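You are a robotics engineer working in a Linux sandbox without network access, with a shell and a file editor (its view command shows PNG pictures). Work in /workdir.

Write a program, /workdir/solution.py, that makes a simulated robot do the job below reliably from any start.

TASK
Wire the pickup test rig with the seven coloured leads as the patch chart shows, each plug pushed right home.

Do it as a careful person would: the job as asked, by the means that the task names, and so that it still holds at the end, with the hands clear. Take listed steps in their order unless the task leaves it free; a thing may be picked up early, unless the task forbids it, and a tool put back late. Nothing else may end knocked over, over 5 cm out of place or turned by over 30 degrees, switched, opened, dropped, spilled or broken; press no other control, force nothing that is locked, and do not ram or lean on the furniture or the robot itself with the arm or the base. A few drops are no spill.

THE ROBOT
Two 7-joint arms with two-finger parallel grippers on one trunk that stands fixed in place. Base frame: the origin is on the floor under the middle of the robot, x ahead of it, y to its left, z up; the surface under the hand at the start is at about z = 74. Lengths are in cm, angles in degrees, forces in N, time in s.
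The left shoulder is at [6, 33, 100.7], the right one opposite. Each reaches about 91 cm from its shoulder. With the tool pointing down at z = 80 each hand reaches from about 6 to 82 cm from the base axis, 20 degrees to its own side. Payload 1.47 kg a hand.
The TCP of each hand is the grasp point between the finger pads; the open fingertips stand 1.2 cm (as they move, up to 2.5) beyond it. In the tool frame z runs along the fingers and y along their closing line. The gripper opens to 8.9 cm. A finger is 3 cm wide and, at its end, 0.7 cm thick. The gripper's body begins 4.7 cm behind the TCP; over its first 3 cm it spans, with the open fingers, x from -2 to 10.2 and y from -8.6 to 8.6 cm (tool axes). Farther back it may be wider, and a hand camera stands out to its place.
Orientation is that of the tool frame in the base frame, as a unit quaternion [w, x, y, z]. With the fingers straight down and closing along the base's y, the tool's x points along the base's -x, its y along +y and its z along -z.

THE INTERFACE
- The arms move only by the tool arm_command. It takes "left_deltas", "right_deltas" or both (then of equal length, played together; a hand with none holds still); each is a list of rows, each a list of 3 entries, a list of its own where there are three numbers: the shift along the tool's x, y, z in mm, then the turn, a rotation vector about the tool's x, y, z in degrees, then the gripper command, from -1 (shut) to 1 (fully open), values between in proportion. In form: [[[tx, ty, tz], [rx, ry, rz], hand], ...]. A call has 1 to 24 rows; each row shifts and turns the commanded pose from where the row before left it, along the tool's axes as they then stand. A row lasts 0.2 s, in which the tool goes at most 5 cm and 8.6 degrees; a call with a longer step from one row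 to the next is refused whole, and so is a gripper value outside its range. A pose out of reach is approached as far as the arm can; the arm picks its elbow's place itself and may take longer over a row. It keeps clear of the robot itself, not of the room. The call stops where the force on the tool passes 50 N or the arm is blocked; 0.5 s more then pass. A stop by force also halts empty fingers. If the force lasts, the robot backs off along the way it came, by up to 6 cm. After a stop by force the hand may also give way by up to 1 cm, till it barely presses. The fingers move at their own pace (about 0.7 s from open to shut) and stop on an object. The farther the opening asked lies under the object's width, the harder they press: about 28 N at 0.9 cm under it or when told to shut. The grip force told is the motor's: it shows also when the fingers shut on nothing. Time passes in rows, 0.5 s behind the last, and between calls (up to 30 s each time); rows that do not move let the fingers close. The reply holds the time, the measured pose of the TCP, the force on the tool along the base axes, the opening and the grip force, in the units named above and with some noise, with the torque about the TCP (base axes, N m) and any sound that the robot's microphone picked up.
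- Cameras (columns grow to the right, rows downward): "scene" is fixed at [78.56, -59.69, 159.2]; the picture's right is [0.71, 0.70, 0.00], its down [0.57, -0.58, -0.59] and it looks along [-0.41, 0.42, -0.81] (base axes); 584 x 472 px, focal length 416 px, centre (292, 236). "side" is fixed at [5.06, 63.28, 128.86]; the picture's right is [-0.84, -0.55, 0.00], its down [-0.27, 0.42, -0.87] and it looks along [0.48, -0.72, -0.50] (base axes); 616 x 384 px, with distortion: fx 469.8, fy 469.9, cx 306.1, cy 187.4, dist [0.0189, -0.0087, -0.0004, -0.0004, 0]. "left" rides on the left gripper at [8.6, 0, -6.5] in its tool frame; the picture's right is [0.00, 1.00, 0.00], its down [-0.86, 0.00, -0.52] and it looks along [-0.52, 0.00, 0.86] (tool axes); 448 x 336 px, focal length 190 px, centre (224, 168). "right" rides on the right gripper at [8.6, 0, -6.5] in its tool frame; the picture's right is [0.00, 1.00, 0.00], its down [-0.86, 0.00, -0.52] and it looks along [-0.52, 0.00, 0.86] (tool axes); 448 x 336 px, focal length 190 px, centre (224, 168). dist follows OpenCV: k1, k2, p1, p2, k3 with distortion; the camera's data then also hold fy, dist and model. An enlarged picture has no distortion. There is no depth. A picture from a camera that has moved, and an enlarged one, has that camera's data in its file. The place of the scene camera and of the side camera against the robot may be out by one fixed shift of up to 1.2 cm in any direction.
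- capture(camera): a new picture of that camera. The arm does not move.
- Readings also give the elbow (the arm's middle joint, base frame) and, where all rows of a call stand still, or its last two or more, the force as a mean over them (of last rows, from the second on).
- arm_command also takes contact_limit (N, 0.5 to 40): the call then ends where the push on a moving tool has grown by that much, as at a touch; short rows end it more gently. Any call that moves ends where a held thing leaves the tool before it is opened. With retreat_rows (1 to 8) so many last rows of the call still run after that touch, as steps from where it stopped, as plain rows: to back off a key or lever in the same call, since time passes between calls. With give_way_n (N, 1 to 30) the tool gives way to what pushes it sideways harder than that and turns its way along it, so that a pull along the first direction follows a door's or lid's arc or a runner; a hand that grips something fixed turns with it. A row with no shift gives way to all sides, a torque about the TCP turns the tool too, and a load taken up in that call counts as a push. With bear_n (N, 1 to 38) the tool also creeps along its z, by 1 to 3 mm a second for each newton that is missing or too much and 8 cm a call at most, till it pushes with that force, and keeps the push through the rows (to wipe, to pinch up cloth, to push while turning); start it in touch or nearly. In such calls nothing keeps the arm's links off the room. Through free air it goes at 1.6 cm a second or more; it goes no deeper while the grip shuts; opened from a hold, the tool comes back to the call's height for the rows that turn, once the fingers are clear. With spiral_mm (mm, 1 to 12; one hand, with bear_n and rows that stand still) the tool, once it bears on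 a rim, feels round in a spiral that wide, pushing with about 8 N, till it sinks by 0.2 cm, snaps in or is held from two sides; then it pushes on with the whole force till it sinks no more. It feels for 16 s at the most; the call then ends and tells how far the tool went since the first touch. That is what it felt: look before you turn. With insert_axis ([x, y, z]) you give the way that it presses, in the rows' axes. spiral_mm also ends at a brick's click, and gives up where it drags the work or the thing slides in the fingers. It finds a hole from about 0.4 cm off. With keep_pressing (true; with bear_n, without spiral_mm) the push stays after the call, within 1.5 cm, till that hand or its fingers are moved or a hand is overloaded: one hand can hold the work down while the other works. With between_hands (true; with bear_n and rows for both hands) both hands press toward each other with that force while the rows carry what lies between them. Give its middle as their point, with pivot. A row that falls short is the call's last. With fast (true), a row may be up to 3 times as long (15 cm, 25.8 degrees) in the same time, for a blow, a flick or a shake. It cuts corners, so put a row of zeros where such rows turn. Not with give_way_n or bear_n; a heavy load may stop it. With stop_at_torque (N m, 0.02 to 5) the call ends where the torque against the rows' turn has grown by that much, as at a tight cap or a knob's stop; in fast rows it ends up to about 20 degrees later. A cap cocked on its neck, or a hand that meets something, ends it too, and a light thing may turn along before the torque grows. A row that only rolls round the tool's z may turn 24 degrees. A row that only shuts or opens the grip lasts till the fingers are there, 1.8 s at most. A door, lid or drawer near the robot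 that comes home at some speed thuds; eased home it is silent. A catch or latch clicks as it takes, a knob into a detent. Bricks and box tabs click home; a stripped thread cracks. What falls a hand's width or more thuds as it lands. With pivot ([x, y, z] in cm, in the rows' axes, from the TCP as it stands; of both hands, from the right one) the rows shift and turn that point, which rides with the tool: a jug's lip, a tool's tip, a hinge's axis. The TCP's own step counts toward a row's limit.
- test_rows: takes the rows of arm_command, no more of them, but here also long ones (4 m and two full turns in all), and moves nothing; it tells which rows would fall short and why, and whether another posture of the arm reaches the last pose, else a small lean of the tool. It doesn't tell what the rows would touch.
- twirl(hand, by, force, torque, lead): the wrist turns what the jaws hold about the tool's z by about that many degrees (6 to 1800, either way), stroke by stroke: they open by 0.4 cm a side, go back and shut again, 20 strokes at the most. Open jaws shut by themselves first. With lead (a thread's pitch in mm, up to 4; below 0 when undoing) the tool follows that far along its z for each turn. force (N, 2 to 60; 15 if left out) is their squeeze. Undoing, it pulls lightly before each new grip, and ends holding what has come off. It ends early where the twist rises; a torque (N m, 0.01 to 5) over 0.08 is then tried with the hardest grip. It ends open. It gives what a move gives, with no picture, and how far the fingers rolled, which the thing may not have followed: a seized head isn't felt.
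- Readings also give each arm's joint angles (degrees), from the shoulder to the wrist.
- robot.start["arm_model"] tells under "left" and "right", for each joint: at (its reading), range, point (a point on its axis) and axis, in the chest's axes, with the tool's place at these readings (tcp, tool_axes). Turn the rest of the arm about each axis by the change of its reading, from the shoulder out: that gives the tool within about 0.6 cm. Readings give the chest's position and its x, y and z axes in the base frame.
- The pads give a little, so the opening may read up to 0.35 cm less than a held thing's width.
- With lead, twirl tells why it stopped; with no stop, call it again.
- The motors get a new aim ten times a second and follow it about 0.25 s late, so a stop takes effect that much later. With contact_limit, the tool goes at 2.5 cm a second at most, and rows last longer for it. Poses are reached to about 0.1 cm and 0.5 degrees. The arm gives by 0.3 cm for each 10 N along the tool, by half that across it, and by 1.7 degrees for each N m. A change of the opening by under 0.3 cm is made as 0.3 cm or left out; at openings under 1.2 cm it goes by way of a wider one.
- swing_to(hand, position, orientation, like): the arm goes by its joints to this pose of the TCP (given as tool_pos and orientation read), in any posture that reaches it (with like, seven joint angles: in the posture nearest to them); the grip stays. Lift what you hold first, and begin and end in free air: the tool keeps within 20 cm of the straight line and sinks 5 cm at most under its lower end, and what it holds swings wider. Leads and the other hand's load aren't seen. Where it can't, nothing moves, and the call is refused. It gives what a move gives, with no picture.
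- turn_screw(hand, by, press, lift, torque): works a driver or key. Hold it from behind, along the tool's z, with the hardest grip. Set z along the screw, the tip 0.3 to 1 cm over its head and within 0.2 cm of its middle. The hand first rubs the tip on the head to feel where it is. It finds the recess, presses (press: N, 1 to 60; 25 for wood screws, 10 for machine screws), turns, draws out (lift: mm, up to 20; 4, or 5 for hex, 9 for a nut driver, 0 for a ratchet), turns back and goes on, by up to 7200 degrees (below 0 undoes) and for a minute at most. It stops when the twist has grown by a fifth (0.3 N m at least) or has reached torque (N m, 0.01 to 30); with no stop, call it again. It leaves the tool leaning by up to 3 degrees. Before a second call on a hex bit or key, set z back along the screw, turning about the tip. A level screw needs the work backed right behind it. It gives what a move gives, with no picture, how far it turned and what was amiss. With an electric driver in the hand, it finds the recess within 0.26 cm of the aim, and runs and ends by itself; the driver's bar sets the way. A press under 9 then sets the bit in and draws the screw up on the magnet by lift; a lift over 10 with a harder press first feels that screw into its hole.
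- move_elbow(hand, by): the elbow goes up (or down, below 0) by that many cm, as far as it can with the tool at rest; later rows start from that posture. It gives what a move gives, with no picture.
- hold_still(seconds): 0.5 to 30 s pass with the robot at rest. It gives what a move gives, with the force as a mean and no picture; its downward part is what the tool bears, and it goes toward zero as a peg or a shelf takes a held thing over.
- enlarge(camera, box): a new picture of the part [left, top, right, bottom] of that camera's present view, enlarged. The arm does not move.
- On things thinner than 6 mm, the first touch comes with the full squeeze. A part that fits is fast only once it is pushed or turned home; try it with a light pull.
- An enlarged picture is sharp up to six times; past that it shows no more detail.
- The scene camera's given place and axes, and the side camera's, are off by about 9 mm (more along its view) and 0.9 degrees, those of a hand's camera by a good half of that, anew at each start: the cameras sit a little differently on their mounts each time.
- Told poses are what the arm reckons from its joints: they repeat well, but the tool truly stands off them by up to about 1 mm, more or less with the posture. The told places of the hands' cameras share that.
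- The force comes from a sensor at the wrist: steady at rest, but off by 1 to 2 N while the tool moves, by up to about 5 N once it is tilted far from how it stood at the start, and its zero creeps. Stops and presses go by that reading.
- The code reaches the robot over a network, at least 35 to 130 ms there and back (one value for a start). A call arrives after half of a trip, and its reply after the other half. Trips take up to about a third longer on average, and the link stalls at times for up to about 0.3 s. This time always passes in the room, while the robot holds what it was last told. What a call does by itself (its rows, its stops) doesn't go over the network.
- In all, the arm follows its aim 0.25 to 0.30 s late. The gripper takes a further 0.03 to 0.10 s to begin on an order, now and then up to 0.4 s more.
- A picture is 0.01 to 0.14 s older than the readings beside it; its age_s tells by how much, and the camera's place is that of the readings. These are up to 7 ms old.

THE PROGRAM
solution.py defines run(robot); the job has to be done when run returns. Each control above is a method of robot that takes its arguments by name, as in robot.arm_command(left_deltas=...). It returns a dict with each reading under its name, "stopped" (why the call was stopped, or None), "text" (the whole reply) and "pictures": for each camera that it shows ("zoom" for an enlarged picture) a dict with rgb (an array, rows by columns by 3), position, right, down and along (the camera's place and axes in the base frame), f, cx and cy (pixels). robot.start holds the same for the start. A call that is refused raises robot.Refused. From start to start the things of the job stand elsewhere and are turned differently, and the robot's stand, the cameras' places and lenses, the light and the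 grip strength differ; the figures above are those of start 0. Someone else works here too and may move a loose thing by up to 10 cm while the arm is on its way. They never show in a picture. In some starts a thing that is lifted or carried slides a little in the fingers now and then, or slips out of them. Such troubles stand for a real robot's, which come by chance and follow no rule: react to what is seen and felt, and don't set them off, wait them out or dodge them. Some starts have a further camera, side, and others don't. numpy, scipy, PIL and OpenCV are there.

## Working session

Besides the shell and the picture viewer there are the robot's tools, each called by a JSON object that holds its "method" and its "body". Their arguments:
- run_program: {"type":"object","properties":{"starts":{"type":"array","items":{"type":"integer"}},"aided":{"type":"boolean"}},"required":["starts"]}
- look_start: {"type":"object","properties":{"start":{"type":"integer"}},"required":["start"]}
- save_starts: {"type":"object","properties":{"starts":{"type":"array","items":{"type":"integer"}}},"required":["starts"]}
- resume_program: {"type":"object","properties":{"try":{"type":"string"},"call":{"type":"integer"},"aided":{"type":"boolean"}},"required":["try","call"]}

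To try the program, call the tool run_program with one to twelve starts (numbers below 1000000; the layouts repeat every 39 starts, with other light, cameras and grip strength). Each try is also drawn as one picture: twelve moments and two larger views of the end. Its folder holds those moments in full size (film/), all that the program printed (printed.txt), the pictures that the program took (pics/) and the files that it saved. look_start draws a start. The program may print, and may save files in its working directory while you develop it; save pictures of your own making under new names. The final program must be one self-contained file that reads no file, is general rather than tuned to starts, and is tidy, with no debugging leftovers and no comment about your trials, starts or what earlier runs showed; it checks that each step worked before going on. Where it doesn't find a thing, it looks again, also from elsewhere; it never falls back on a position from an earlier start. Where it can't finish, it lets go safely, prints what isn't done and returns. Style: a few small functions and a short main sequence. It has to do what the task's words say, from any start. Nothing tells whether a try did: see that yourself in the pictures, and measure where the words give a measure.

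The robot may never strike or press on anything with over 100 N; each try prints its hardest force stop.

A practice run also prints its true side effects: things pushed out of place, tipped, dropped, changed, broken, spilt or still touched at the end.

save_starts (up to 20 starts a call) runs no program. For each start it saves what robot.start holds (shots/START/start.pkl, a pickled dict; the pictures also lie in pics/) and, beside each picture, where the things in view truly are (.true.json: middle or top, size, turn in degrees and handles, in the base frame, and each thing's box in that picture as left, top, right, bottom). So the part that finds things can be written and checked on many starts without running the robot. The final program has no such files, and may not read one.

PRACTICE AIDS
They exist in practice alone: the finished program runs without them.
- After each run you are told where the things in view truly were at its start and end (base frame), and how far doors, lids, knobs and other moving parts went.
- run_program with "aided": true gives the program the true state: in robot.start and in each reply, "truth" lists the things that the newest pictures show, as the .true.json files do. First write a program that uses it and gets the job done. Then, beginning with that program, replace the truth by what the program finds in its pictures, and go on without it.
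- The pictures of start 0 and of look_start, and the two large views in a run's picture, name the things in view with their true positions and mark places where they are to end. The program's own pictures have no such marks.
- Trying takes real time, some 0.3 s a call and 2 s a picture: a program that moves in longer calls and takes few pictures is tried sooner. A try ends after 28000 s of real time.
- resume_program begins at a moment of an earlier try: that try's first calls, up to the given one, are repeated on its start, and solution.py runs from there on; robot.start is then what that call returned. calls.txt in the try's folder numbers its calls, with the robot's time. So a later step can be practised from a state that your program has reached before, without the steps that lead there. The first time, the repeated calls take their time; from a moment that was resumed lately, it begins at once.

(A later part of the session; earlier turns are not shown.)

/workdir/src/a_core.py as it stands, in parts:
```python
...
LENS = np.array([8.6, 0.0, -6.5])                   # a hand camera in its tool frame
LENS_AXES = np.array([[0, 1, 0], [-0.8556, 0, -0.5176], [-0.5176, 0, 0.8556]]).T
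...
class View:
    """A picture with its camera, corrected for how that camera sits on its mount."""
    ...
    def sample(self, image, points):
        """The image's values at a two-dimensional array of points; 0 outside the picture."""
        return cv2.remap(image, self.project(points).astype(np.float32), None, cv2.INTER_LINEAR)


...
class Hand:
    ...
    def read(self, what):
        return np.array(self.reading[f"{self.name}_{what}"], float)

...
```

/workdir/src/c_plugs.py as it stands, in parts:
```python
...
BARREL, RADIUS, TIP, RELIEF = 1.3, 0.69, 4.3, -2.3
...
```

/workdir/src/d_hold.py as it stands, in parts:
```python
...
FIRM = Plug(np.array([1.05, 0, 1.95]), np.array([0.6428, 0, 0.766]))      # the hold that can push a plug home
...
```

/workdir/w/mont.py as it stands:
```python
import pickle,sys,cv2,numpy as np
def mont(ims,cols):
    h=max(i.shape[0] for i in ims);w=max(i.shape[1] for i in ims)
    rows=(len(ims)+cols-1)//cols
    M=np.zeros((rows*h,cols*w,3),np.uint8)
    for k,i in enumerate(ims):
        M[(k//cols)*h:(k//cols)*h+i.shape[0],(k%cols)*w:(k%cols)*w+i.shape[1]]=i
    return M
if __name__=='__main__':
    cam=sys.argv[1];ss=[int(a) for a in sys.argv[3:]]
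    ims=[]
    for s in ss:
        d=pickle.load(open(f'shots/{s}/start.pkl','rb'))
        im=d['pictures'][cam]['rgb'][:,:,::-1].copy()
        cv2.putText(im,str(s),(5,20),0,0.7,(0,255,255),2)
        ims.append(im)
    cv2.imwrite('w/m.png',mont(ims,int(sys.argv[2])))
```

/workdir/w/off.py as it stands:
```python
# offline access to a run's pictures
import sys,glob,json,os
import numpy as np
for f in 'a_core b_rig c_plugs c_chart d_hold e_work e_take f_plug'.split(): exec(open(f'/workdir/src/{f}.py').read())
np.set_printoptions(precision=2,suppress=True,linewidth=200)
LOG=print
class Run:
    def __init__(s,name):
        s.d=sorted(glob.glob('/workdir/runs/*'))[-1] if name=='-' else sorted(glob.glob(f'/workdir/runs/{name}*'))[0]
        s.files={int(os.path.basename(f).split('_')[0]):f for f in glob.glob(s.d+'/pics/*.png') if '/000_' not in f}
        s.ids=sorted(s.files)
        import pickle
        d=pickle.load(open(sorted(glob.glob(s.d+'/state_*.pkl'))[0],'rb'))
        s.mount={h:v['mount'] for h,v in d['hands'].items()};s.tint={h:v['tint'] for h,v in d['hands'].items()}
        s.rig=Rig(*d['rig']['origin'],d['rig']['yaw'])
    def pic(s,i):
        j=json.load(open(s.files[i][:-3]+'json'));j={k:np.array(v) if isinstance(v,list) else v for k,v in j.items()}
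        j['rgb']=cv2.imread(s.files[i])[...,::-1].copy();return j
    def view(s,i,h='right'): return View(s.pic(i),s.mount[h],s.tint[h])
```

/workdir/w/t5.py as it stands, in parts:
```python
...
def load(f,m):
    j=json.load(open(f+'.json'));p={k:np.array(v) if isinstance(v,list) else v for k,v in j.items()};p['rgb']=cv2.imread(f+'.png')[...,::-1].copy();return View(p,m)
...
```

```bash
cd /workdir; cat w/mk_hold.py; cat w/t_hold.py; cat w/fk.py; cat w/lg.sh w/ms.py w/mi.py; cat runs/046_start59/log.txt | head -150
```

```text
# for each first-attempt plug_in: catch views, in-hand picture, offset found by the dabs
exec(open('/workdir/w/t_hang3.py').read().split("if __name__")[0])
import pickle,re
out=[]
for d in sorted(glob.glob('/workdir/runs/039_*')+glob.glob('/workdir/runs/046_*')):
    name=os.path.basename(d);R=Run(name);groups=[]
    for i,h in catch_ids(R):
        if groups and groups[-1][0]==h and i-groups[-1][1][-1]<8: groups[-1][1].append(i)
        else: groups.append((h,[i]))
    inh=[i for i,_ in catch_ids(R,2.6)]
    L=open(d+'/log.txt').read().split('\n');gi=0;last={};ri=0;prev='';fresh={}
    for k,l in enumerate(L):
        if l.startswith('=='): c=l.split()[1];far=l.split()[3];hand='right'
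        if l.startswith(' hangs'): last[l.split()[1]]=groups[gi];fresh[l.split()[1]]=True;gi+=1
        if 'does not hang free' in l: gi+=1
        if l.startswith('   refit') and not prev.startswith(' pick'):
            i=inh[ri];ri+=1
            j=json.load(open(R.files[i][:-3]+'json'));hand='right' if j['along'][1]>0 else 'left'
            if L[k+1].startswith('   probes') and fresh.get(hand):
                fresh[hand]=False
                dabs=np.array(eval(L[k+1][L[k+1].index('[['):]))
                out.append(dict(name=name,hand=hand,c=c,views=last[hand][1],inhand=i,dabs=dabs,ok='none' not in L[k+1]))
        prev=l
    print(name,ri,len(inh),gi,len(groups))
pickle.dump(out,open('/workdir/w/hold.pkl','wb'));print(len(out))
exec(open('/workdir/w/off.py').read())
import pickle
LOG=lambda *a:None
data=pickle.load(open('/workdir/w/hold.pkl','rb'));runs={}
for D in data:
    name,h,c=D['name'],D['hand'],D['c']
    R=runs.get(name) or Run(name);runs[name]=R
    place=R.rig.at([LANE,R.rig.local(R.rig.origin*[1,0,1])[1]+2.5*(1 if h=='left' else -1),TIP+2-RIG_HEIGHT])
    views=[R.view(i,h) for i in D['views']]
    p=find_plugs(views,c,place,7,place[2]+np.arange(-4,5,0.5),True)
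    D['dis']=np.nan
    if p:
        p=p[0];offs=[]
        for v in views:
            f=fit_plug([(v,plug_maps(v,c,True))],p,v.axes[:,:2].T,np.zeros((0,3)))
            offs.append((f.centre-p.centre)@v.axes[:,:2])
        D['offs']=np.array(offs);D['dis']=np.abs(offs).max();D['plug']=(p.centre-place,p.axis)
pickle.dump(data,open('/workdir/w/hold2.pkl','wb'))
import pickle,glob,numpy as np
from scipy.spatial.transform import Rotation as Ro
np.set_printoptions(precision=1,suppress=True,linewidth=200)
D=pickle.load(open(sorted(glob.glob('/workdir/shots/*/start.pkl'))[0],'rb'))['arm_model']
def fk(h,q):
    m=D[h];R=np.eye(3);t=np.zeros(3);pts=[]
    for a,p,ax,qq in zip(m['at'],m['point'],m['axis'],q):
        p=np.array(p);pts.append(R@p+t)
        r=Ro.from_rotvec(np.array(ax)/np.linalg.norm(ax)*np.radians(qq-a)).as_matrix()
        t=R@(p-r@p)+t;R=R@r
    o=np.array([0,0,100.7])
    return pts[3]+o,pts[4]+o,R@np.array(m['tcp'])+t+o,R@np.array(m['tool_axes']).T
if __name__=='__main__':
    for q in ([-54,-75,49,113,56,119,88],[-62,-34,80,100,33,87,104],[-34,-39,60,114,33,88,109],[-6,-21,44,111,14,84,125],[-93,76,147,177,-73,60,107],[-96,-47,127,106,96,58,68],[-14,34,50,124,36,17,84],[-30,-20,0,114,0,87,-30]):
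        e,w,t,R=fk('right',q);print(q,e,w,t,R[:,2])
    for q in ([-70,-15,100,149,111,33,53],[-56,-61,101,136,123,53,88],[-31,-4,45,155,96,30,46]):
        e,w,t,R=fk('left',q);print(q,e,w,t,R[:,2])
cd /workdir; for d in runs/$1_*; do echo "#### $d"; grep -v "${2:-found\|TRUTH\|refit\|SAVED\|chart\|ring 2\|push.*snap\|push 15\|^\[}" $d/log.txt | sed 's/array//g; s/  */ /g' | cut -c1-${3:-170}; done
# montage of scene-camera snaps (and optionally others) of a run: ms.py RUN cols width slice [all]
import sys,glob,os,json
sys.path.insert(0,'/workdir/w')
from mont import *
d=sorted(glob.glob('/workdir/runs/*'))[-1] if sys.argv[1]=='-' else sorted(glob.glob(f'/workdir/runs/{sys.argv[1]}*'))[0]
cols=int(sys.argv[2]);W=int(sys.argv[3])
fs=sorted([f for f in glob.glob(d+'/pics/*.png') if '/000_' not in f],key=lambda f:int(os.path.basename(f).split('_')[0]))
if len(sys.argv)<6:fs=[f for f in fs if json.load(open(f[:-3]+'json')).get('position',[0,0,999])[2]>140] 
n=len(fs);fs=eval('fs['+sys.argv[4]+']');ims=[]
for f in fs:
    im=cv2.imread(f);im=cv2.resize(im,(W,int(im.shape[0]*W/im.shape[1])),interpolation=cv2.INTER_AREA)
    cv2.putText(im,os.path.basename(f)[:-4],(3,14),0,0.5,(0,255,255),1);ims.append(im)
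cv2.imwrite('/workdir/w/m.png',mont(ims,cols));print(d,n)
# montage of given picture numbers: mi.py RUN cols width a-b,c,...
import sys,glob,os
sys.path.insert(0,'/workdir/w')
from mont import *
d=sorted(glob.glob('/workdir/runs/*'))[-1] if sys.argv[1]=='-' else sorted(glob.glob(f'/workdir/runs/{sys.argv[1]}*'))[0]
cols=int(sys.argv[2]);W=int(sys.argv[3]);ims=[]
fs=sorted(glob.glob(d+'/pics/*.png'),key=lambda f:int(os.path.basename(f).split('_')[0]))
for r in sys.argv[4].split(','):
    a,b=(r.split('-')*2)[:2]
    for f in fs:
        if int(a)<=int(os.path.basename(f).split('_')[0])<=int(b):
            im=cv2.imread(f);im=cv2.resize(im,(W,int(im.shape[0]*W/im.shape[1])),interpolation=cv2.INTER_AREA)
            cv2.putText(im,os.path.basename(f)[:-4],(3,14),0,0.5,(0,255,255),1);ims.append(im)
cv2.imwrite('/workdir/w/m.png',mont(ims,cols));print(d,len(ims))
   chart [ 23.68 -18.45   3.31] 0.18 0.37
[48.06 -1.34 77.87] [ 0.23  0.06 -0.29] [ 0.23  0.05 -0.28]
== red 3 A 05:49:53
SAVED 74.2
   found red 0.08 [44.45 10.72 74.65] [ 1.    0.05 -0.03]
   found red 0.08 [44.67  6.54 74.63] [ 1.    0.04 -0.02]
   found green 0.18 [37.84 19.25 74.63] [ 0.8   0.59 -0.04]
   found green 0.18 [35.37 22.62 74.66] [0.8  0.59 0.12]
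   found white 0.15 [57.14 20.51 74.81] [-0.95  0.3   0.04]
   found white 0.16 [55.88 16.55 74.79] [-0.95  0.31  0.04]
   found red 0.07 [44.44 10.73 74.63] [1.   0.05 0.02]
   found red 0.07 [44.64  6.54 74.65] [ 1.    0.05 -0.03]
 pick left -0.2 [-3.39  7.9  -3.14] [ 1.    0.05 -0.  ] [1. 0. 0.] [-0.  0. -1.]
   refit 0.06 [ 0.03  0.03 -0.09] [ 0.  0. -0.]
   found red 0.08 [38.03 -3.64 79.98] [-0.02  0.08 -1.  ]
 hangs right [-0.53 -1.11 -0.36] [-0.02  0.08 -1.  ] 90
   found red 0.09 [38.38  1.94 80.31] [ 0.05 -0.08 -1.  ]
 hangs left [-0.16 -0.53 -0.03] [ 0.05 -0.08 -1.  ] 90
   ring 2 [-0.01  0.03  0.  ] -0.03 [-0.02  0.01 -0.  ]
   refit 0.17 [ 0.   -0.   -0.07] [0. 0. 0.]
   probes 1 [[-0.05,-0.06,-1.01]]
   push 15 -0.9 [-1.  -1.9 13.4] 1.41 
   push 19 -0.14 [-1.5 -2.2 18.1] 1.41 
   push 23 -1.03 [-1.7 -2.4 22.5] 1.41 snap
   tip right A -90 [ 0.05 -0.04 -3.07] [-20.  37.  49. 119.  28.  23.  82.]
   ring 1 [0.06 0.07 0.  ] -0.0 [0. 0. 0.]
   refit 0.18 [-0.   0.   0.3] [0. 0. 0.]
   probes 1 [[-0.24,-0.07,-1.17]]
   push 15 -0.89 [-1.7  1.6 13.5] 1.34 
   push 19 -1.05 [-2.8  2.6 19.7] 1.34 snap
   tip left 3 120 [-0.24 -0.07 -3.12] [ 13.  34.  36. 128.  16. -18. 140.]
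== blue 1 B 05:52:27
SAVED 284.3
   found purple 0.12 [66.47 12.8  74.62] [-1.    0.01  0.06]
   found purple 0.13 [66.44  8.61 74.65] [-1.    0.    0.04]
   found blue 0.1 [ 37.44 -42.55  74.74] [0.93 0.37 0.02]
   found blue 0.1 [ 35.88 -38.67  74.75] [0.92 0.38 0.04]
   found yellow 0.08 [ 53.21 -51.29  74.72] [-0.98  0.19  0.05]
   found yellow 0.08 [ 52.42 -55.39  74.76] [-0.98  0.19  0.05]
   found orange 0.09 [ 39.25 -55.64  74.79] [0.99 0.1  0.04]
   found orange 0.1 [ 39.67 -59.79  74.81] [0.99 0.11 0.09]
   found blue 0.09 [ 37.49 -42.5   74.7 ] [0.93 0.37 0.01]
   found blue 0.09 [ 35.93 -38.62  74.71] [ 0.93  0.38 -0.01]
 pick right -0.2 [-10.7  -41.12  -3.14] [0.93 0.37 0.  ] [1. 0. 0.] [-0.  0. -1.]
   refit 0.08 [-0.01 -0.   -0.12] [-0. -0. -0.]
   found blue 0.17 [39.09  3.15 79.72] [ 0.04 -0.06 -1.  ]
 hangs left [ 0.54  0.68 -0.63] [ 0.04 -0.06 -1.  ] 90
   found blue 0.2 [38.62 -2.05 80.57] [-0.07 -0.01 -1.  ]
 hangs right [0.06 0.48 0.22] [-0.07 -0.01 -1.  ] 90
   ring 2 [-0.01  0.04  0.  ] -0.03 [-0.02  0.01 -0.  ]
   refit 0.17 [-0.   -0.    0.04] [0. 0. 0.]
   probes 2 [[-0.1,-0.06,-0.09],[0.03,-0.07,-1.13]]
   push 15 -0.87 [-2.5 -2.3 13.4] 1.41 
   push 19 -1.0 [-1.4 -2.2 19.2] 1.41 snap
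   tip right B -90 [ 0.06 -0.11 -3.  ] [-31.  36.  52. 122.  28.  26.  78.]
   ring 1 [ 0.09  0.02 -0.  ] -0.0 [0. 0. 0.]
   refit 0.15 [-0.    0.   -0.05] [0. 0. 0.]
   probes 1 [[-0.13,-0.08,-1.16]]
   push 15 -0.93 [-1.   1.2 13.1] 1.41 
   push 19 -1.07 [-0.5  1.2 17.3] 1.41 snap
   tip left 1 120 [-0.13 -0.05 -3.15] [-22.  40.  66. 137.  46. -21.  97.]
   caught left [ 1.7 -2.9  0. ] [-0.19 -0.1  -4.59] stopped in row 18 (left hand):
   caught left [ 1.9 -3.7 -0.2] [-0.73 -0.06 -4.29] stopped in row 5 (left hand): 
== yellow 5 C 05:55:04
SAVED 523.5
   found yellow 0.06 [ 52.34 -55.4   74.77] [-0.98  0.19  0.04]
   found yellow 0.06 [ 53.13 -51.3   74.76] [-0.98  0.19  0.03]
 pick right -0.2 [  4.11 -54.07  -3.14] [-0.98  0.19  0.  ] [1. 0. 0.] [-0. -0. -1.]
   refit 0.03 [-0.03  0.01 -0.05] [ 0. -0. -0.]
   found yellow 0.11 [37.97  3.11 80.39] [-0.05 -0.07 -1.  ]
 hangs left [-0.58  0.64  0.05] [-0.05 -0.07 -1.  ] 90
   found yellow 0.19 [39.04 -3.02 81.36] [ 0.09 -0.01 -1.  ]
 hangs right [ 0.48 -0.49  1.02] [ 0.09 -0.01 -1.  ] 90
   ring 2 [-0.03  0.02 -0.  ] 0.01 [ 0.01 -0.01  0.  ]
   refit 0.15 [-0.    0.    0.02] [0. 0. 0.]
   probes none [[-0.03,-0.02,0.06],[-0.21,-0.07,0.08],[-0.02,-0.26,0.06],[0.23,-0.07,0.06],[-0.57,-0.05,0.08],[0.12,0.26,0.06],[-0.24,0.09,0.08],[0.47,0.06,0.08],[-0.31,-0.27,0.06],[0.3,-0.35,0.06],[-0.17,0.33,0.06],[0.51,-0.13,0.05]]
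   retry 
   refit 0.17 [0.   0.   0.17] [0. 0. 0.]
   probes none [[-0.08,-0.08,0.08],[0.18,-0.01,0.09],[0.02,0.05,0.07],[-0.41,0.0,0.08],[-0.16,0.09,0.07],[-0.32,-0.2,0.08],[0.47,-0.11,0.09],[0.14,-0.23,0.07],[0.33,0.22,0.08],[-0.71,-0.16,0.07],[-0.09,-0.33,0.08],[0.04,0.38,0.07]]
   retry 
   ring 2 [-0.07  0.03  0.  ] 0.08 [ 0.05  0.01 -0.  ]
   refit 0.19 [-0. -0. -0.] [ 0. -0. -0.]
   probes none [[-0.05,0.03,0.01],[0.16,-0.12,0.04],[-0.14,-0.14,0.02],[-0.3,-0.05,0.0],[-0.22,0.22,0.01],[0.21,0.14,0.01],[0.55,-0.07,-0.03],[-0.59,-0.03,0.01],[-0.45,-0.19,0.01],[0.34,-0.32,0.02],[-0.1,-0.29,-0.01],[0.35,0.05,-0.0]]
   retry 
   refit 0.16 [ 0.   -0.    0.03] [-0.  0.  0.]
   probes none [[0.01,-0.07,-0.04],[-0.22,0.07,-0.04],[-0.21,-0.24,-0.04],[0.3,0.03,-0.76],[0.31,-0.11,-0.77],[0.18,0.05,-0.11],[0.41,-0.01,-0.22],[0.5,-0.19,-0.24],[0.38,-0.15,-0.77],[0.22,-0.2,-0.74],[0.55,-0.15,-0.11],[0.38,-0.25,-0.81]]
   retry 
SETBACK the yellow plug does not go into socket C [array([-29.,  -8.,  63., 129.,  61.,  47.,  84.]), array([ -4.,  17.,  16., 122.,  52.,  46.,  62.])] [array(1.41), array(1.41)]
   found yellow 0.07 [39.39 -1.78 80.89] [ 0.06  0.07 -1.  ]
 hangs right [0.83 0.75 0.55] [ 0.06  0.07 -1.  ] 90
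   ring 2 [-0.07  0.01  0.  ] 0.05 [ 0.03  0.02 -0.  ]
   refit 0.08 [-0.   -0.   -0.06] [-0.  0.  0.]
   probes 1 [[-0.11,-0.08,-1.17]]
   push 15 -0.94 [-2.  -2.1 13.7] 1.41 
   push 19 -1.06 [-1.9 -2.4 18.8] 1.41 snap
   tip right C -90 [-0.1  -0.08 -3.17] [-10.  24.  24. 122.  52.  39.  58.]
   ring 1 [ 0.08  0.07 -0.  ] -0.0 [0. 0. 0.]
   refit 0.14 [-0.   -0.   -0.09] [ 0. -0. -0.]
   probes 1 [[-0.07,-0.03,-1.12]]
   push 15 -0.97 [-0.9  1.  13.3] 1.34 
   push 19 -1.1 [-1.8  1.  17.7] 1.41 snap
   tip left 5 120 [-0.13 -0.03 -3.19] [ 40.  39.  16. 110.  19.  -9. 150.]
== green 2 D 05:59:14
SAVED 964.3
   off [ 1.25 -1.52  0.59] None [116.  -78.8 -14.7 181.3 -62.1 105.7 113.4] [ 19.39  57.41 111.4 ]
   found green 0.14 [35.35 22.61 74.71] [ 0.8   0.6  -0.02]
   found green 0.14 [37.82 19.27 74.7 ] [ 0.81  0.59 -0.03]
 pick left -0.1 [-10.18  20.65  -3.14] [ 0.81  0.59 -0.  ] [0.94 0.   0.34] [ 0.28  0.2  -0.94]
   refit 0.09 [-0.    0.04 -0.02] [-0.    0.01 -0.  ]
   found green 0.11 [37.87 -3.63 79.47] [-0.03  0.08 -1.  ]
 hangs right [-0.69 -1.1  -0.87] [-0.03  0.08 -1.  ] 90
   found green 0.13 [38.46  2.04 80.75] [ 0.09 -0.18 -0.98]
 hangs left [-0.09 -0.43  0.41] [ 0.09 -0.18 -0.98] 90
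   ring 2 [-0.02 -0.02 -0.  ] 0.02 [0.01 0.03 0.  ]
   refit 0.14 [ 0.   -0.   -0.04] [-0. -0.  0.]
   probes 1 [[0.02,-0.05,-1.18]]
   push 15 -0.96 [-1.2 -2.6 14. ] 1.34 
   push 19 -0.99 [-1.7 -3.  18.2] 1.34 snap
   tip right D -90 [-0.04 -0.04 -3.12] [-33.  28.  41. 123.  38.  39.  63.]
   ring unseen
   refit 0.14 [ 0.   -0.   -0.03] [0. 0. 0.]
   probes 1 [[-0.12,-0.01,-1.02]]
   push 15 -0.86 [-4.1  1.9 16. ] 1.41 
   push 19 -0.27 [-1.3  0.3 18. ] 1.41 
   push 23 -1.03 [-1.   0.5 22.7] 1.41 snap
   tip left 2 120 [-0.06  0.04 -3.16] [-76. -45. 114. 126. 116.  42.  79.]
== white 6 E 06:01:18
SAVED 1160.2
   found white 0.13 [57.12 20.52 74.73] [-0.95  0.3   0.07]
   found white 0.14 [55.84 16.56 74.73] [-0.95  0.31  0.02]
 pick left -0.2 [ 7.84 17.87 -3.14] [-0.95  0.31  0.  ] [1. 0. 0.] [-0. -0. -1.]
   refit 0.07 [-0.04 -0.01  0.08] [-0. -0. -0.]
   found white 0.05 [39.59 -3.42 80.44] [ 0.02  0.07 -1.  ]
 hangs right [ 1.03 -0.89  0.09] [ 0.02  0.07 -1.  ] 90
   found white 0.05 [38.32  2.25 80.84] [-0.04 -0.04 -1.  ]
 hangs left [-0.22 -0.22  0.5 ] [-0.04 -0.04 -1.  ] 90
   ring 2 [-0.01 -0.04  0.  ] 0.0 [-0.    0.07  0.  ]
   refit 0.45 [-0.    0.   -0.05] [ 0. -0.  0.]
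   probes 1 [[-0.02,-0.07,-1.13]]
   push 15 -0.92 [-1.5 -3.2 14.5] 1.41 
   push 19 -1.08 [-1.5 -2.7 19.2] 1.41 snap
   tip right E -90 [-0.02 -0.05 -3.12] [-36.  27.  37. 123.  38.  44.  59.]
   caught right [-1.9  0.9 -1. ] [-0.17  0.1  -5.56] stopped in row 22 (right hand)
   caught right [-1.9  1.6 -1.7] [-0.6   0.58 -5.09] stopped in row 6 (right hand):
   ring 1 [0.09 0.12 0.  ] -0.0 [0. 0. 0.]
   refit 0.36 [-0.   -0.   -0.03] [0. 0. 0.]
   probes 1 [[-0.14,-0.08,-1.15]]
   push 15 -0.87 [-1.9  2.4 13.9] 1.41 
   push 19 -1.11 [-2.2  2.4 17.6] 1.41 snap
   tip left 6 120 [-0.18 -0.06 -3.11] [-100.  -49.  154.   91.   88.   13.  107.]
```

```bash
cd /workdir; cat > w/t_hold2.py <<'E'
import pickle,numpy as np
np.set_printoptions(precision=2,suppress=True,linewidth=200)
data=pickle.load(open('/workdir/w/hold2.pkl','rb'))
rows=[]
for D in data:
    n=len(D['dabs']);rows.append((D['dis'],n,D['ok'],D))
rows.sort(key=lambda r:-np.nan_to_num(r[0],nan=9))
for dis,n,ok,D in rows[:40]:
    print(D['name'],D['hand'],D['c'],round(dis,2),n,ok,D['dabs'][-1],D.get('plug',[0,0])[1])
print()
for dis,n,ok,D in rows:
    if n>3: print(D['name'],D['hand'],D['c'],round(dis,2),n,ok,D['dabs'][-1],D.get('plug',[0,0])[1],D['inhand'],D['views'])
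print(np.bincount([r[1] for r in rows]))
print(np.nanpercentile([r[0] for r in rows],[10,25,50,75,90]))
E
python3 w/t_hold2.py
```

```text
046_start63 left purple nan 10 True [-0.33  0.04 -1.16] 0
046_start59 right yellow 0.25 12 False [ 0.51 -0.13  0.05] [ 0.09 -0.01 -1.  ]
046_start59 right blue 0.25 2 True [ 0.03 -0.07 -1.13] [-0.07 -0.01 -1.  ]
046_start50 right red 0.13 12 False [-0.08 -0.26 -0.03] [ 0.08 -0.03 -1.  ]
046_start64 right green 0.08 4 True [-0.51 -0.11 -1.09] [ 0.07  0.61 -0.79]
046_start50 left green 0.08 2 True [-0.04  0.06 -1.04] [ 0.07 -0.04 -1.  ]
039_start53 left orange 0.08 3 True [-0.   -0.18 -1.11] [-0.04 -0.08 -1.  ]
046_start50 right purple 0.08 1 True [-0.02  0.04 -1.12] [-0.2   0.1  -0.98]
039_start48 right blue 0.08 1 True [-0.09  0.01 -1.14] [ 0.07  0.03 -1.  ]
039_start53 left yellow 0.08 1 True [-0.07 -0.17 -0.97] [ 0.05 -0.09 -0.99]
039_start50 right green 0.08 1 True [-0.16  0.07 -1.18] [-0.05  0.08 -1.  ]
039_start53 left green 0.08 1 True [-0.16 -0.19 -1.  ] [-0.06 -0.06 -1.  ]
046_start64 left green 0.08 1 True [-0.18 -0.02 -1.17] [-0.15 -0.51 -0.85]
046_start61 right white 0.07 1 True [ 0.05 -0.14 -1.17] [ 0.04  0.11 -0.99]
046_start50 right red 0.07 12 False [ 0.69 -0.23 -0.03] [-0.24 -0.31 -0.92]
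039_start53 left white 0.07 1 True [-0.13 -0.18 -1.09] [-0.06 -0.05 -1.  ]
039_start49 left yellow 0.07 1 True [-0.18 -0.09 -1.02] [ 0.07 -0.07 -1.  ]
046_start60 left yellow 0.07 1 True [-0.25 -0.17 -1.12] [-0.05 -0.09 -0.99]
039_start48 left yellow 0.07 1 True [-0.18 -0.13 -1.22] [ 0.06 -0.07 -1.  ]
039_start54 left blue 0.07 1 True [-0.25 -0.11 -1.17] [-0.04 -0.11 -0.99]
039_start49 left orange 0.07 3 True [ 0.11 -0.11 -1.14] [ 0.05 -0.08 -1.  ]
046_start61 left yellow 0.07 2 True [-0.14  0.01 -1.15] [ 0.05 -0.06 -1.  ]
046_start58 right blue 0.07 12 False [ 0.4  -0.18  0.41] [ 0.05  0.04 -1.  ]
039_start53 left red 0.07 1 True [-0.1  -0.14 -0.9 ] [-0.07 -0.06 -1.  ]
046_start63 left yellow 0.06 1 True [ 0.01  0.04 -1.1 ] [-0.04 -0.09 -0.99]
039_start45 right blue 0.06 2 True [-0.28 -0.04 -1.03] [ 0.06  0.03 -1.  ]
039_start50 right white 0.06 3 True [ 0.09  0.05 -1.15] [-0.05  0.07 -1.  ]
039_start49 left blue 0.06 1 True [-0.1  -0.1  -1.18] [ 0.04 -0.11 -0.99]
046_start59 right green 0.06 1 True [ 0.02 -0.05 -1.18] [-0.03  0.08 -1.  ]
039_start45 right yellow 0.06 3 True [-0.03 -0.1  -1.1 ] [-0.04  0.05 -1.  ]
039_start44 left purple 0.06 1 True [ 0.29 -0.08 -1.17] [ 0.08 -0.04 -1.  ]
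039_start53 left blue 0.06 1 True [-0.04 -0.17 -0.98] [ 0.05 -0.08 -1.  ]
046_start50 left yellow 0.06 2 True [-0.25  0.07 -1.02] [ 0.07 -0.03 -1.  ]
039_start44 left red 0.06 10 True [ 0.38 -0.12 -0.99] [ 0.06 -0.06 -1.  ]
046_start59 left blue 0.06 1 True [-0.13 -0.08 -1.16] [ 0.04 -0.06 -1.  ]
046_start56 right blue 0.06 1 True [-0.09  0.15 -1.12] [ 0.05  0.04 -1.  ]
039_start52 left purple 0.06 1 True [-0.13 -0.08 -1.08] [ 0.04 -0.01 -1.  ]
039_start50 right yellow 0.06 1 True [-0.3   0.07 -1.06] [-0.06 -0.07 -1.  ]
039_start50 right red 0.06 1 True [-0.09  0.02 -1.04] [-0.04  0.09 -0.99]
046_start60 left green 0.06 1 True [-0.27 -0.15 -1.09] [ 0.06 -0.03 -1.  ]

046_start63 left purple nan 10 True [-0.33  0.04 -1.16] 0 1192 [1146, 1149, 1152]
046_start59 right yellow 0.25 12 False [ 0.51 -0.13  0.05] [ 0.09 -0.01 -1.  ] 440 [421, 424, 427]
046_start50 right red 0.13 12 False [-0.08 -0.26 -0.03] [ 0.08 -0.03 -1.  ] 256 [236, 239, 242]
046_start64 right green 0.08 4 True [-0.51 -0.11 -1.09] [ 0.07  0.61 -0.79] 1778 [1759, 1762, 1765]
046_start50 right red 0.07 12 False [ 0.69 -0.23 -0.03] [-0.24 -0.31 -0.92] 429 [408, 411, 415]
046_start58 right blue 0.07 12 False [ 0.4  -0.18  0.41] [ 0.05  0.04 -1.  ] 338 [318, 321, 324]
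039_start44 left red 0.06 10 True [ 0.38 -0.12 -0.99] [ 0.06 -0.06 -1.  ] 191 [152, 156, 159]
046_start58 right white 0.05 10 True [ 0.05  0.04 -1.05] [ 0.04  0.07 -1.  ] 902 [859, 862, 865]
046_start61 right blue 0.05 5 True [ 0.11 -0.14 -1.1 ] [-0.07  0.04 -1.  ] 328 [309, 312, 315]
046_start63 right purple 0.05 6 True [ 0.44 -0.08 -1.06] [ 0.03 -0.03 -1.  ] 971 [929, 932, 935]
046_start50 right blue 0.04 6 True [-0.02  0.01 -1.05] [-0.05  0.03 -1.  ] 759 [739, 742, 745]
039_start55 left green 0.04 4 True [-0.08  0.2  -1.08] [ 0.05  0.1  -0.99] 552 [517, 520, 523]
039_start48 right green 0.04 12 False [0.65 0.05 0.23] [-0.05  0.08 -1.  ] 552 [509, 512, 516]
046_start50 right green 0.04 8 True [ 0.05  0.27 -1.07] [-0.03  0.09 -1.  ] 1154 [1112, 1115, 1118]
039_start48 right white 0.03 12 False [0.59 0.07 0.04] [-0.04  0.08 -1.  ] 735 [693, 696, 699]
039_start45 left white 0.03 4 True [ 0.27  0.05 -1.07] [-0.04  0.12 -0.99] 735 [696, 699, 702]
039_start52 right purple 0.03 4 True [ 0.01  0.02 -1.2 ] [-0.05  0.09 -0.99] 932 [889, 892, 895]
039_start54 right green 0.03 12 False [ 0.38  0.28 -0.56] [-0.04  0.09 -1.  ] 603 [560, 563, 566]
039_start49 right white 0.03 4 True [ 0.3   0.14 -1.14] [ 0.03  0.08 -1.  ] 687 [644, 647, 650]
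046_start58 right yellow 0.03 10 True [-0.98  0.06 -1.32] [ 0.05  0.06 -1.  ] 536 [517, 520, 523]
039_start55 left white 0.02 4 True [-0.02 -0.01 -1.04] [-0.06 -0.06 -1.  ] 690 [655, 658, 662]
046_start63 left purple 0.02 12 False [0.42 0.19 0.05] [ 0.11  0.13 -0.99] 1001 [952, 955, 958]
046_start58 right green 0.02 5 True [-0.2   0.05 -0.95] [-0.05  0.1  -0.99] 671 [628, 631, 634]
046_start50 right yellow 0.02 4 True [ 0.05  0.02 -1.15] [-0.03  0.02 -1.  ] 1033 [1013, 1016, 1019]
039_start53 right white 0.02 4 True [ 0.11  0.11 -1.15] [ 0.04  0.06 -1.  ] 720 [678, 681, 684]
039_start53 right green 0.02 11 True [ 0.11  0.49 -1.04] [ 0.03  0.09 -1.  ] 589 [546, 549, 552]
039_start49 right red 0.02 12 False [ 0.21  0.18 -0.11] [-0.04  0.09 -1.  ] 164 [117, 121, 124]
046_start50 left blue 0.01 4 True [-0.16  0.03 -1.05] [ 0.03 -0.09 -1.  ] 788 [716, 719, 722]
046_start64 right green 0.01 12 False [ 0.38 -0.26  0.55] [-0.03  0.09 -1.  ] 579 [536, 539, 542]
046_start50 left red 0.01 12 False [ 0.35 -0.22 -0.41] [ 0.11  0.16 -0.98] 499 [212, 215, 218]
046_start56 left blue 0.01 4 True [-0.17 -0.14 -1.05] [-0.04 -0.09 -0.99] 362 [279, 282, 285]
[  0 188  23  42  10   2   2   0   1   0   4   1  11]
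[0.01 0.02 0.03 0.04 0.06]
```

```bash
cd /workdir; cat > w/t_hold3.py <<'E'
exec(open('/workdir/w/off.py').read())
import pickle
sys.path.insert(0,'/workdir/w')
from mont import *
data=pickle.load(open('/workdir/w/hold2.pkl','rb'))
ims=[];runs={}
for D in data:
    if len(D['dabs'])>=6:
        print(D['name'],D['hand'],D['c'],D['inhand'],str(np.round(D['dabs'],2).tolist()).replace(', ',','))
        R=runs.get(D['name']) or Run(D['name']);runs[D['name']]=R
        im=cv2.imread(R.files[D['inhand']]);im=cv2.resize(im,(320,240),interpolation=cv2.INTER_AREA)
        cv2.putText(im,D['name'][:3]+D['name'][-3:]+D['hand'][0]+D['c'],(3,14),0,0.5,(0,255,255),1);ims.append(im)
cv2.imwrite('/workdir/w/m.png',mont(ims,5))
E
python3 w/t_hold3.py
```

```text
039_start44 left red 191 [[-0.12,-0.01,0.06],[-0.36,0.07,0.06],[-0.28,-0.14,0.08],[0.22,-0.02,0.02],[0.05,0.13,0.09],[-0.01,-0.15,0.23],[-0.19,0.22,0.23],[-0.54,-0.11,0.21],[0.21,0.27,0.22],[0.38,-0.12,-0.99]]
039_start48 right green 552 [[-0.05,-0.01,0.34],[0.17,0.01,0.34],[0.08,0.17,0.35],[-0.41,0.01,0.35],[-0.22,0.15,0.32],[-0.17,-0.25,0.36],[0.54,0.03,0.18],[0.36,-0.16,0.34],[0.53,0.13,-0.58],[0.26,0.16,0.31],[0.61,0.06,0.2],[0.65,0.05,0.23]]
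039_start48 right white 735 [[-0.04,-0.01,0.01],[-0.24,-0.05,0.01],[-0.11,-0.23,0.03],[0.29,0.03,0.02],[0.11,-0.15,0.0],[-0.53,0.06,0.03],[-0.19,0.21,0.02],[0.02,0.14,0.02],[-0.42,-0.3,-0.09],[-0.56,-0.12,0.02],[0.39,-0.17,0.02],[0.59,0.07,0.04]]
039_start49 right red 164 [[-0.1,0.04,-0.21],[-0.18,0.04,-0.14],[0.03,0.08,-0.27],[0.09,-0.11,-0.1],[-0.04,0.28,-0.22],[0.12,0.18,-0.17],[-0.46,-0.02,-0.03],[-0.22,0.24,-0.13],[-0.24,-0.24,-0.05],[0.18,0.09,-0.14],[0.55,-0.19,-0.04],[0.21,0.18,-0.11]]
039_start53 right green 589 [[-0.05,0.42,-0.47],[-0.03,0.36,-0.26],[-0.33,-0.01,-0.07],[0.03,0.37,-0.19],[-0.02,0.36,-0.21],[-0.07,0.04,-0.04],[-0.17,0.38,-0.17],[0.02,0.41,-0.77],[0.19,0.26,-0.16],[-0.08,0.08,-0.05],[0.11,0.49,-1.04]]
039_start54 right green 603 [[-0.11,0.11,0.4],[-0.33,0.07,0.38],[-0.24,0.3,0.39],[0.18,0.08,0.37],[0.06,0.27,0.38],[-0.56,0.2,0.35],[-0.1,-0.14,0.38],[-0.57,-0.05,0.37],[0.42,0.23,0.11],[0.39,0.16,0.2],[0.42,-0.1,0.37],[0.38,0.28,-0.56]]
046_start50 right red 256 [[-0.29,-0.04,0.09],[0.0,-0.02,0.09],[-0.24,0.14,0.07],[-0.03,0.19,0.05],[0.13,0.05,0.02],[0.38,0.05,-0.6],[0.31,-0.04,-0.61],[0.25,0.12,-0.61],[0.25,0.02,-0.63],[0.19,-0.04,-0.67],[0.37,-0.14,-0.67],[-0.08,-0.26,-0.03]]
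046_start50 right red 429 [[0.16,0.07,0.07],[-0.09,0.05,0.07],[-0.01,0.22,0.03],[0.46,0.03,-0.03],[0.35,0.3,0.05],[0.31,-0.16,0.03],[-0.46,0.11,0.04],[0.66,0.08,-0.85],[0.64,0.03,-0.8],[-0.07,-0.29,0.04],[0.63,-0.04,-0.23],[0.69,-0.23,-0.03]]
046_start50 left red 499 [[-0.19,0.03,-0.09],[-0.0,-0.04,-0.07],[-0.21,-0.23,-0.1],[-0.46,-0.04,-0.08],[0.28,0.06,-0.13],[0.04,0.18,-0.12],[-0.25,0.28,-0.15],[0.18,-0.29,-0.2],[0.25,-0.05,-0.81],[0.42,-0.07,-0.78],[0.27,-0.22,-0.42],[0.35,-0.22,-0.41]]
046_start50 right blue 759 [[0.34,0.06,-0.02],[0.07,-0.01,-0.22],[0.04,0.2,-0.09],[-0.12,0.0,-0.2],[-0.01,0.01,-0.76],[-0.02,0.01,-1.05]]
046_start50 right green 1154 [[0.17,0.19,-0.16],[0.36,-0.09,-0.06],[0.08,0.11,-0.2],[-0.01,-0.13,-0.07],[0.12,0.1,-0.18],[-0.08,0.19,-0.23],[0.56,0.07,-0.06],[0.05,0.27,-1.07]]
046_start58 right blue 338 [[-0.15,0.09,0.5],[0.11,-0.06,0.51],[-0.11,-0.04,0.51],[0.2,0.22,0.52],[-0.46,0.02,0.53],[0.11,0.2,0.5],[-0.31,0.2,0.51],[-0.14,-0.12,0.49],[0.42,0.02,-0.41],[0.39,0.0,-0.42],[0.31,-0.03,-0.41],[0.4,-0.18,0.41]]
046_start58 right yellow 536 [[-0.35,0.07,-0.8],[-0.16,-0.02,-0.79],[-0.33,-0.17,-0.79],[-0.68,-0.0,-0.83],[-0.44,-0.06,-0.79],[-0.5,0.24,-0.8],[0.16,0.05,-0.79],[-0.14,0.26,-0.8],[-0.03,-0.24,-0.8],[-0.98,0.06,-1.32]]
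046_start58 right white 902 [[-0.67,0.07,-0.01],[-0.42,0.05,-0.01],[-0.6,-0.11,-0.02],[-0.99,0.01,-0.01],[-0.85,-0.1,0.01],[-0.02,0.07,-0.21],[-0.18,-0.01,-0.04],[-0.04,0.1,-0.15],[-0.16,0.27,-0.03],[0.05,0.04,-1.05]]
046_start59 right yellow 440 [[-0.03,-0.02,0.06],[-0.21,-0.07,0.08],[-0.02,-0.26,0.06],[0.23,-0.07,0.06],[-0.57,-0.05,0.08],[0.12,0.26,0.06],[-0.24,0.09,0.08],[0.47,0.06,0.08],[-0.31,-0.27,0.06],[0.3,-0.35,0.06],[-0.17,0.33,0.06],[0.51,-0.13,0.05]]
046_start63 right purple 971 [[-0.05,-0.07,0.07],[0.34,-0.07,-0.12],[0.37,-0.11,-0.15],[0.29,-0.16,-0.1],[0.12,0.06,0.02],[0.44,-0.08,-1.06]]
046_start63 left purple 1001 [[-0.18,0.01,0.12],[0.09,0.01,0.12],[-0.16,0.14,0.12],[0.4,0.04,0.02],[0.27,-0.15,-0.04],[0.43,-0.12,-0.12],[0.61,0.02,-0.23],[0.53,-0.04,-0.63],[0.55,-0.09,-0.6],[0.44,-0.3,-0.05],[0.68,-0.11,-0.67],[0.42,0.19,0.05]]
046_start63 left purple 1192 [[0.11,-0.06,-0.16],[0.34,-0.11,-0.17],[0.33,0.14,-0.19],[-0.4,-0.03,-0.36],[-0.23,-0.04,-0.24],[-0.3,-0.25,-0.2],[-0.07,-0.24,-0.17],[-0.43,0.06,-0.85],[-0.36,0.06,-0.76],[-0.33,0.04,-1.16]]
046_start64 right green 579 [[-0.17,-0.05,0.6],[-0.04,-0.14,0.6],[-0.12,-0.0,0.6],[0.04,0.02,0.58],[-0.49,-0.14,0.59],[0.22,-0.17,0.58],[-0.41,0.2,0.58],[-0.25,-0.36,0.57],[0.43,0.03,0.44],[0.36,0.15,0.53],[0.59,-0.07,0.36],[0.38,-0.26,0.55]]
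```

View /workdir/w/m.png

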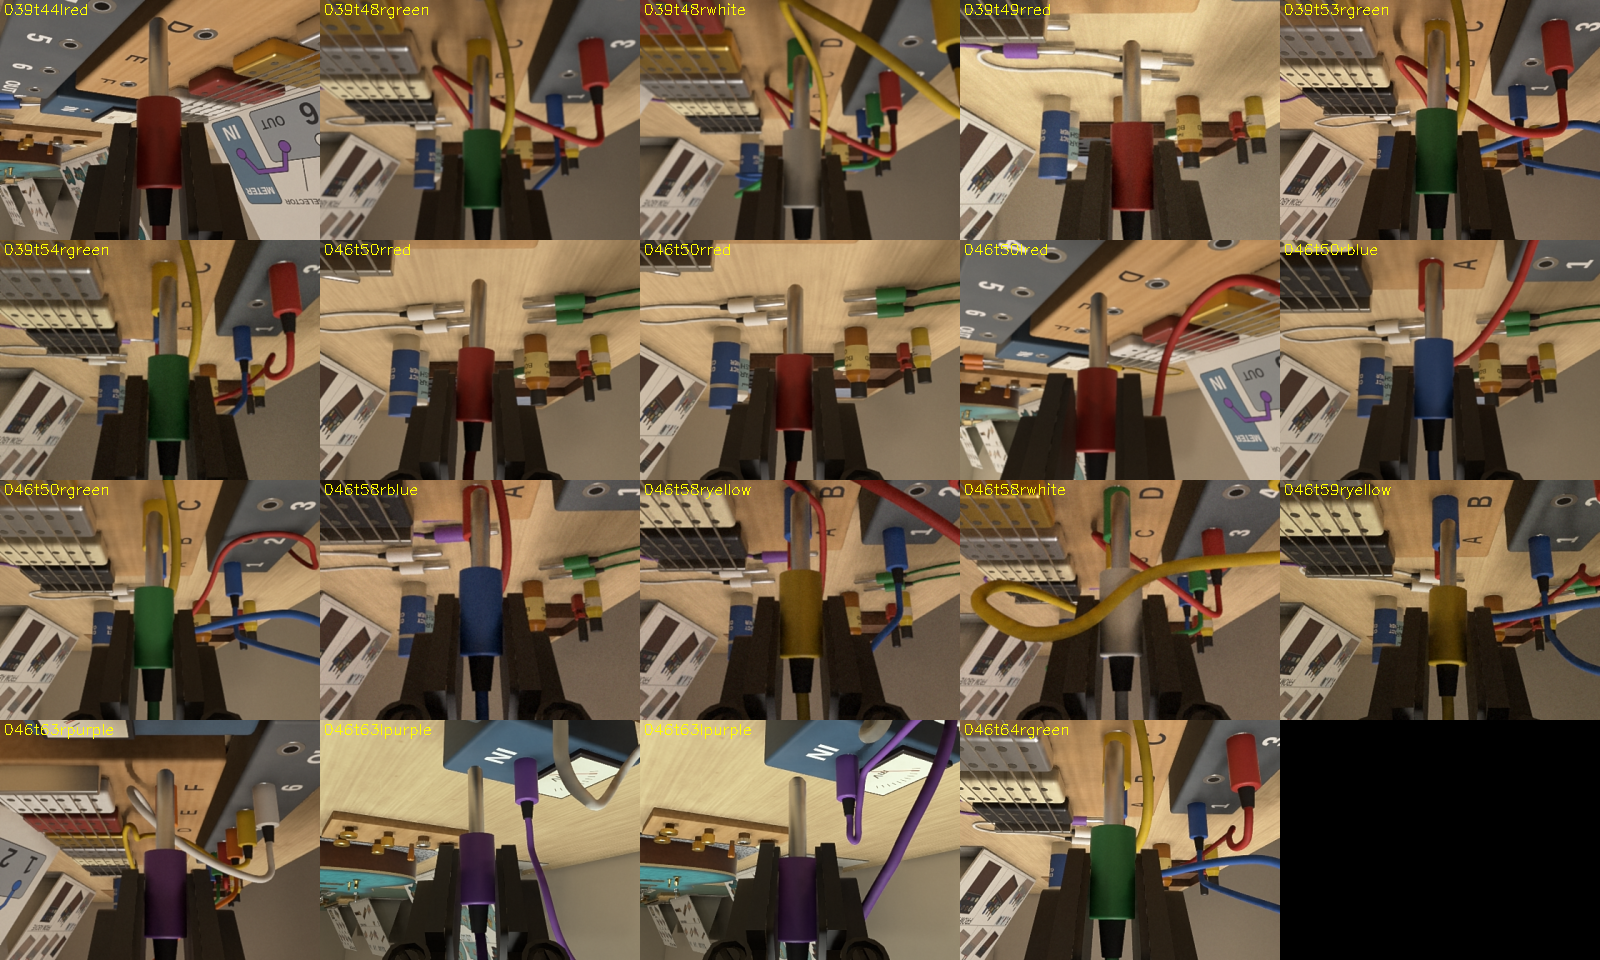

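```bash
cd /workdir; cat > w/t_hold4.py <<'E'
exec(open('/workdir/w/off.py').read())
import pickle
LOG=lambda *a:None
data=pickle.load(open('/workdir/w/hold2.pkl','rb'))
runs={};out=[]
for D in data:
    R=runs.get(D['name']) or Run(D['name']);runs[D['name']]=R
    pic=R.pic(D['inhand']);v=View(pic,R.mount[D['hand']],R.tint[D['hand']])
    cam=np.stack([pic['right'],pic['down'],pic['along']],1)
    D['pic']={k:x for k,x in pic.items() if k!='rgb'}
    out.append(D)
for D in out[:3]+out[100:102]: print(D['name'],D['hand'],D['pic'])
E
python3 w/t_hold4.py; sed -n 1,40p runs/046_start59/calls.txt | cut -c1-200
```

```text
039_start44 right {'position': array([49.04,  7.52, 86.72]), 'right': array([-1.  , -0.  ,  0.01]), 'down': array([0.  , 0.32, 0.95]), 'along': array([-0.01,  0.95, -0.32]), 'f': 493.9, 'cx': 224.0, 'cy': 119.5, 'age_s': 0.036}
039_start44 left {'position': array([37.28, 18.28, 86.7 ]), 'right': array([0.86, 0.5 , 0.  ]), 'down': array([ 0.16, -0.28,  0.95]), 'along': array([ 0.48, -0.82, -0.32]), 'f': 493.9, 'cx': 224.0, 'cy': 122.3, 'age_s': 0.04}
039_start44 right {'position': array([48.98,  2.52, 86.74]), 'right': array([-1.,  0.,  0.]), 'down': array([0.01, 0.33, 0.94]), 'along': array([ 0.  ,  0.94, -0.33]), 'f': 493.9, 'cx': 224.0, 'cy': 116.9, 'age_s': 0.052}
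039_start53 right {'position': array([ 64.14, -17.5 ,  86.87]), 'right': array([-1.  , -0.01,  0.  ]), 'down': array([0.  , 0.32, 0.95]), 'along': array([-0.01,  0.95, -0.32]), 'f': 493.9, 'cx': 224.0, 'cy': 121.5, 'age_s': 0.018}
039_start53 left {'position': array([52.21, -6.55, 86.71]), 'right': array([ 0.87,  0.5 , -0.01]), 'down': array([ 0.17, -0.28,  0.95]), 'along': array([ 0.47, -0.82, -0.32]), 'f': 493.9, 'cx': 224.0, 'cy': 118.9, 'age_s': 0.028}
1 0.8 s arm_command
2 3.8 s swing_to
3 4.6 s arm_command
4 8.8 s swing_to
5 8.9 s test_rows
6 12.7 s arm_command
7 14.0 s arm_command
8 14.1 s enlarge
9 15.1 s arm_command
10 17.7 s swing_to
11 17.8 s test_rows
12 22.8 s arm_command
13 22.9 s enlarge
14 23.1 s test_rows
15 25.9 s arm_command
16 26.0 s enlarge
17 26.2 s test_rows
18 29.5 s arm_command
19 29.6 s enlarge
20 29.8 s test_rows
21 32.4 s arm_command
22 32.5 s enlarge
23 32.7 s test_rows
24 35.8 s arm_command
25 35.9 s enlarge
26 40.2 s arm_command
27 44.6 s swing_to
28 44.6 s test_rows
29 48.6 s arm_command
30 49.9 s arm_command
31 49.9 s enlarge
32 50.2 s test_rows
33 53.0 s arm_command
34 53.0 s enlarge
35 53.3 s test_rows
36 57.8 s arm_command
37 57.9 s enlarge
38 58.2 s test_rows
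39 60.8 s arm_command
40 60.9 s enlarge
```

```bash
cd /workdir; cat > w/t_hold4.py <<'E'
exec(open('/workdir/w/off.py').read())
import pickle
LOG=lambda *a:None
data=pickle.load(open('/workdir/w/hold2.pkl','rb'))
runs={};out=[]
AL,AC=np.mgrid[-3:5.6:0.025,-1.0:1.001:0.025]
for D in data:
    R=runs.get(D['name']) or Run(D['name']);runs[D['name']]=R
    pic=R.pic(D['inhand']);v=View(pic,R.mount[D['hand']],R.tint[D['hand']])
    A=np.stack([pic['right'],pic['down'],pic['along']],1)@LENS_AXES.T;P=pic['position']-A@LENS
    pts=P+(FIRM.centre+AL[...,None]*FIRM.axis+AC[...,None]*np.array([0,1,0]))@A.T
    D['strip']=v.sample(v.rgb,pts);D['pose']=(P,A)
    d=D['dabs'];ent=d[d[:,2]<-0.55]
    D['x']=ent[:,0].mean() if len(ent) else np.nan
    D['y']=ent[:,1].mean() if len(ent) else np.nan
pickle.dump(data,open('/workdir/w/hold3.pkl','wb'))
S=sorted(data,key=lambda D:np.nan_to_num(D['x'],nan=9))
sel=S[:8]+S[60:230:22]+S[-24:]
ims=[]
for D in sel:
    im=D['strip'][::-1,:,::-1].copy()
    cv2.putText(im,'%.2f'%D['x'],(2,300),0,0.5,(0,255,255),1);cv2.putText(im,D['name'][1:3]+D['name'][-3:]+D['hand'][0],(2,320),0,0.45,(0,255,255),1)
    for a in (TIP,BARREL,-BARREL): y=int((5.6-a)/0.025);im[y,:12]=(0,255,0);im[y,-12:]=(0,255,0)
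    ims.append(im)
cv2.imwrite('/workdir/w/m.png',np.vstack([np.hstack(ims[:20]),np.hstack(ims[20:40])]))
E
python3 w/t_hold4.py
```

```text
(no output)
```

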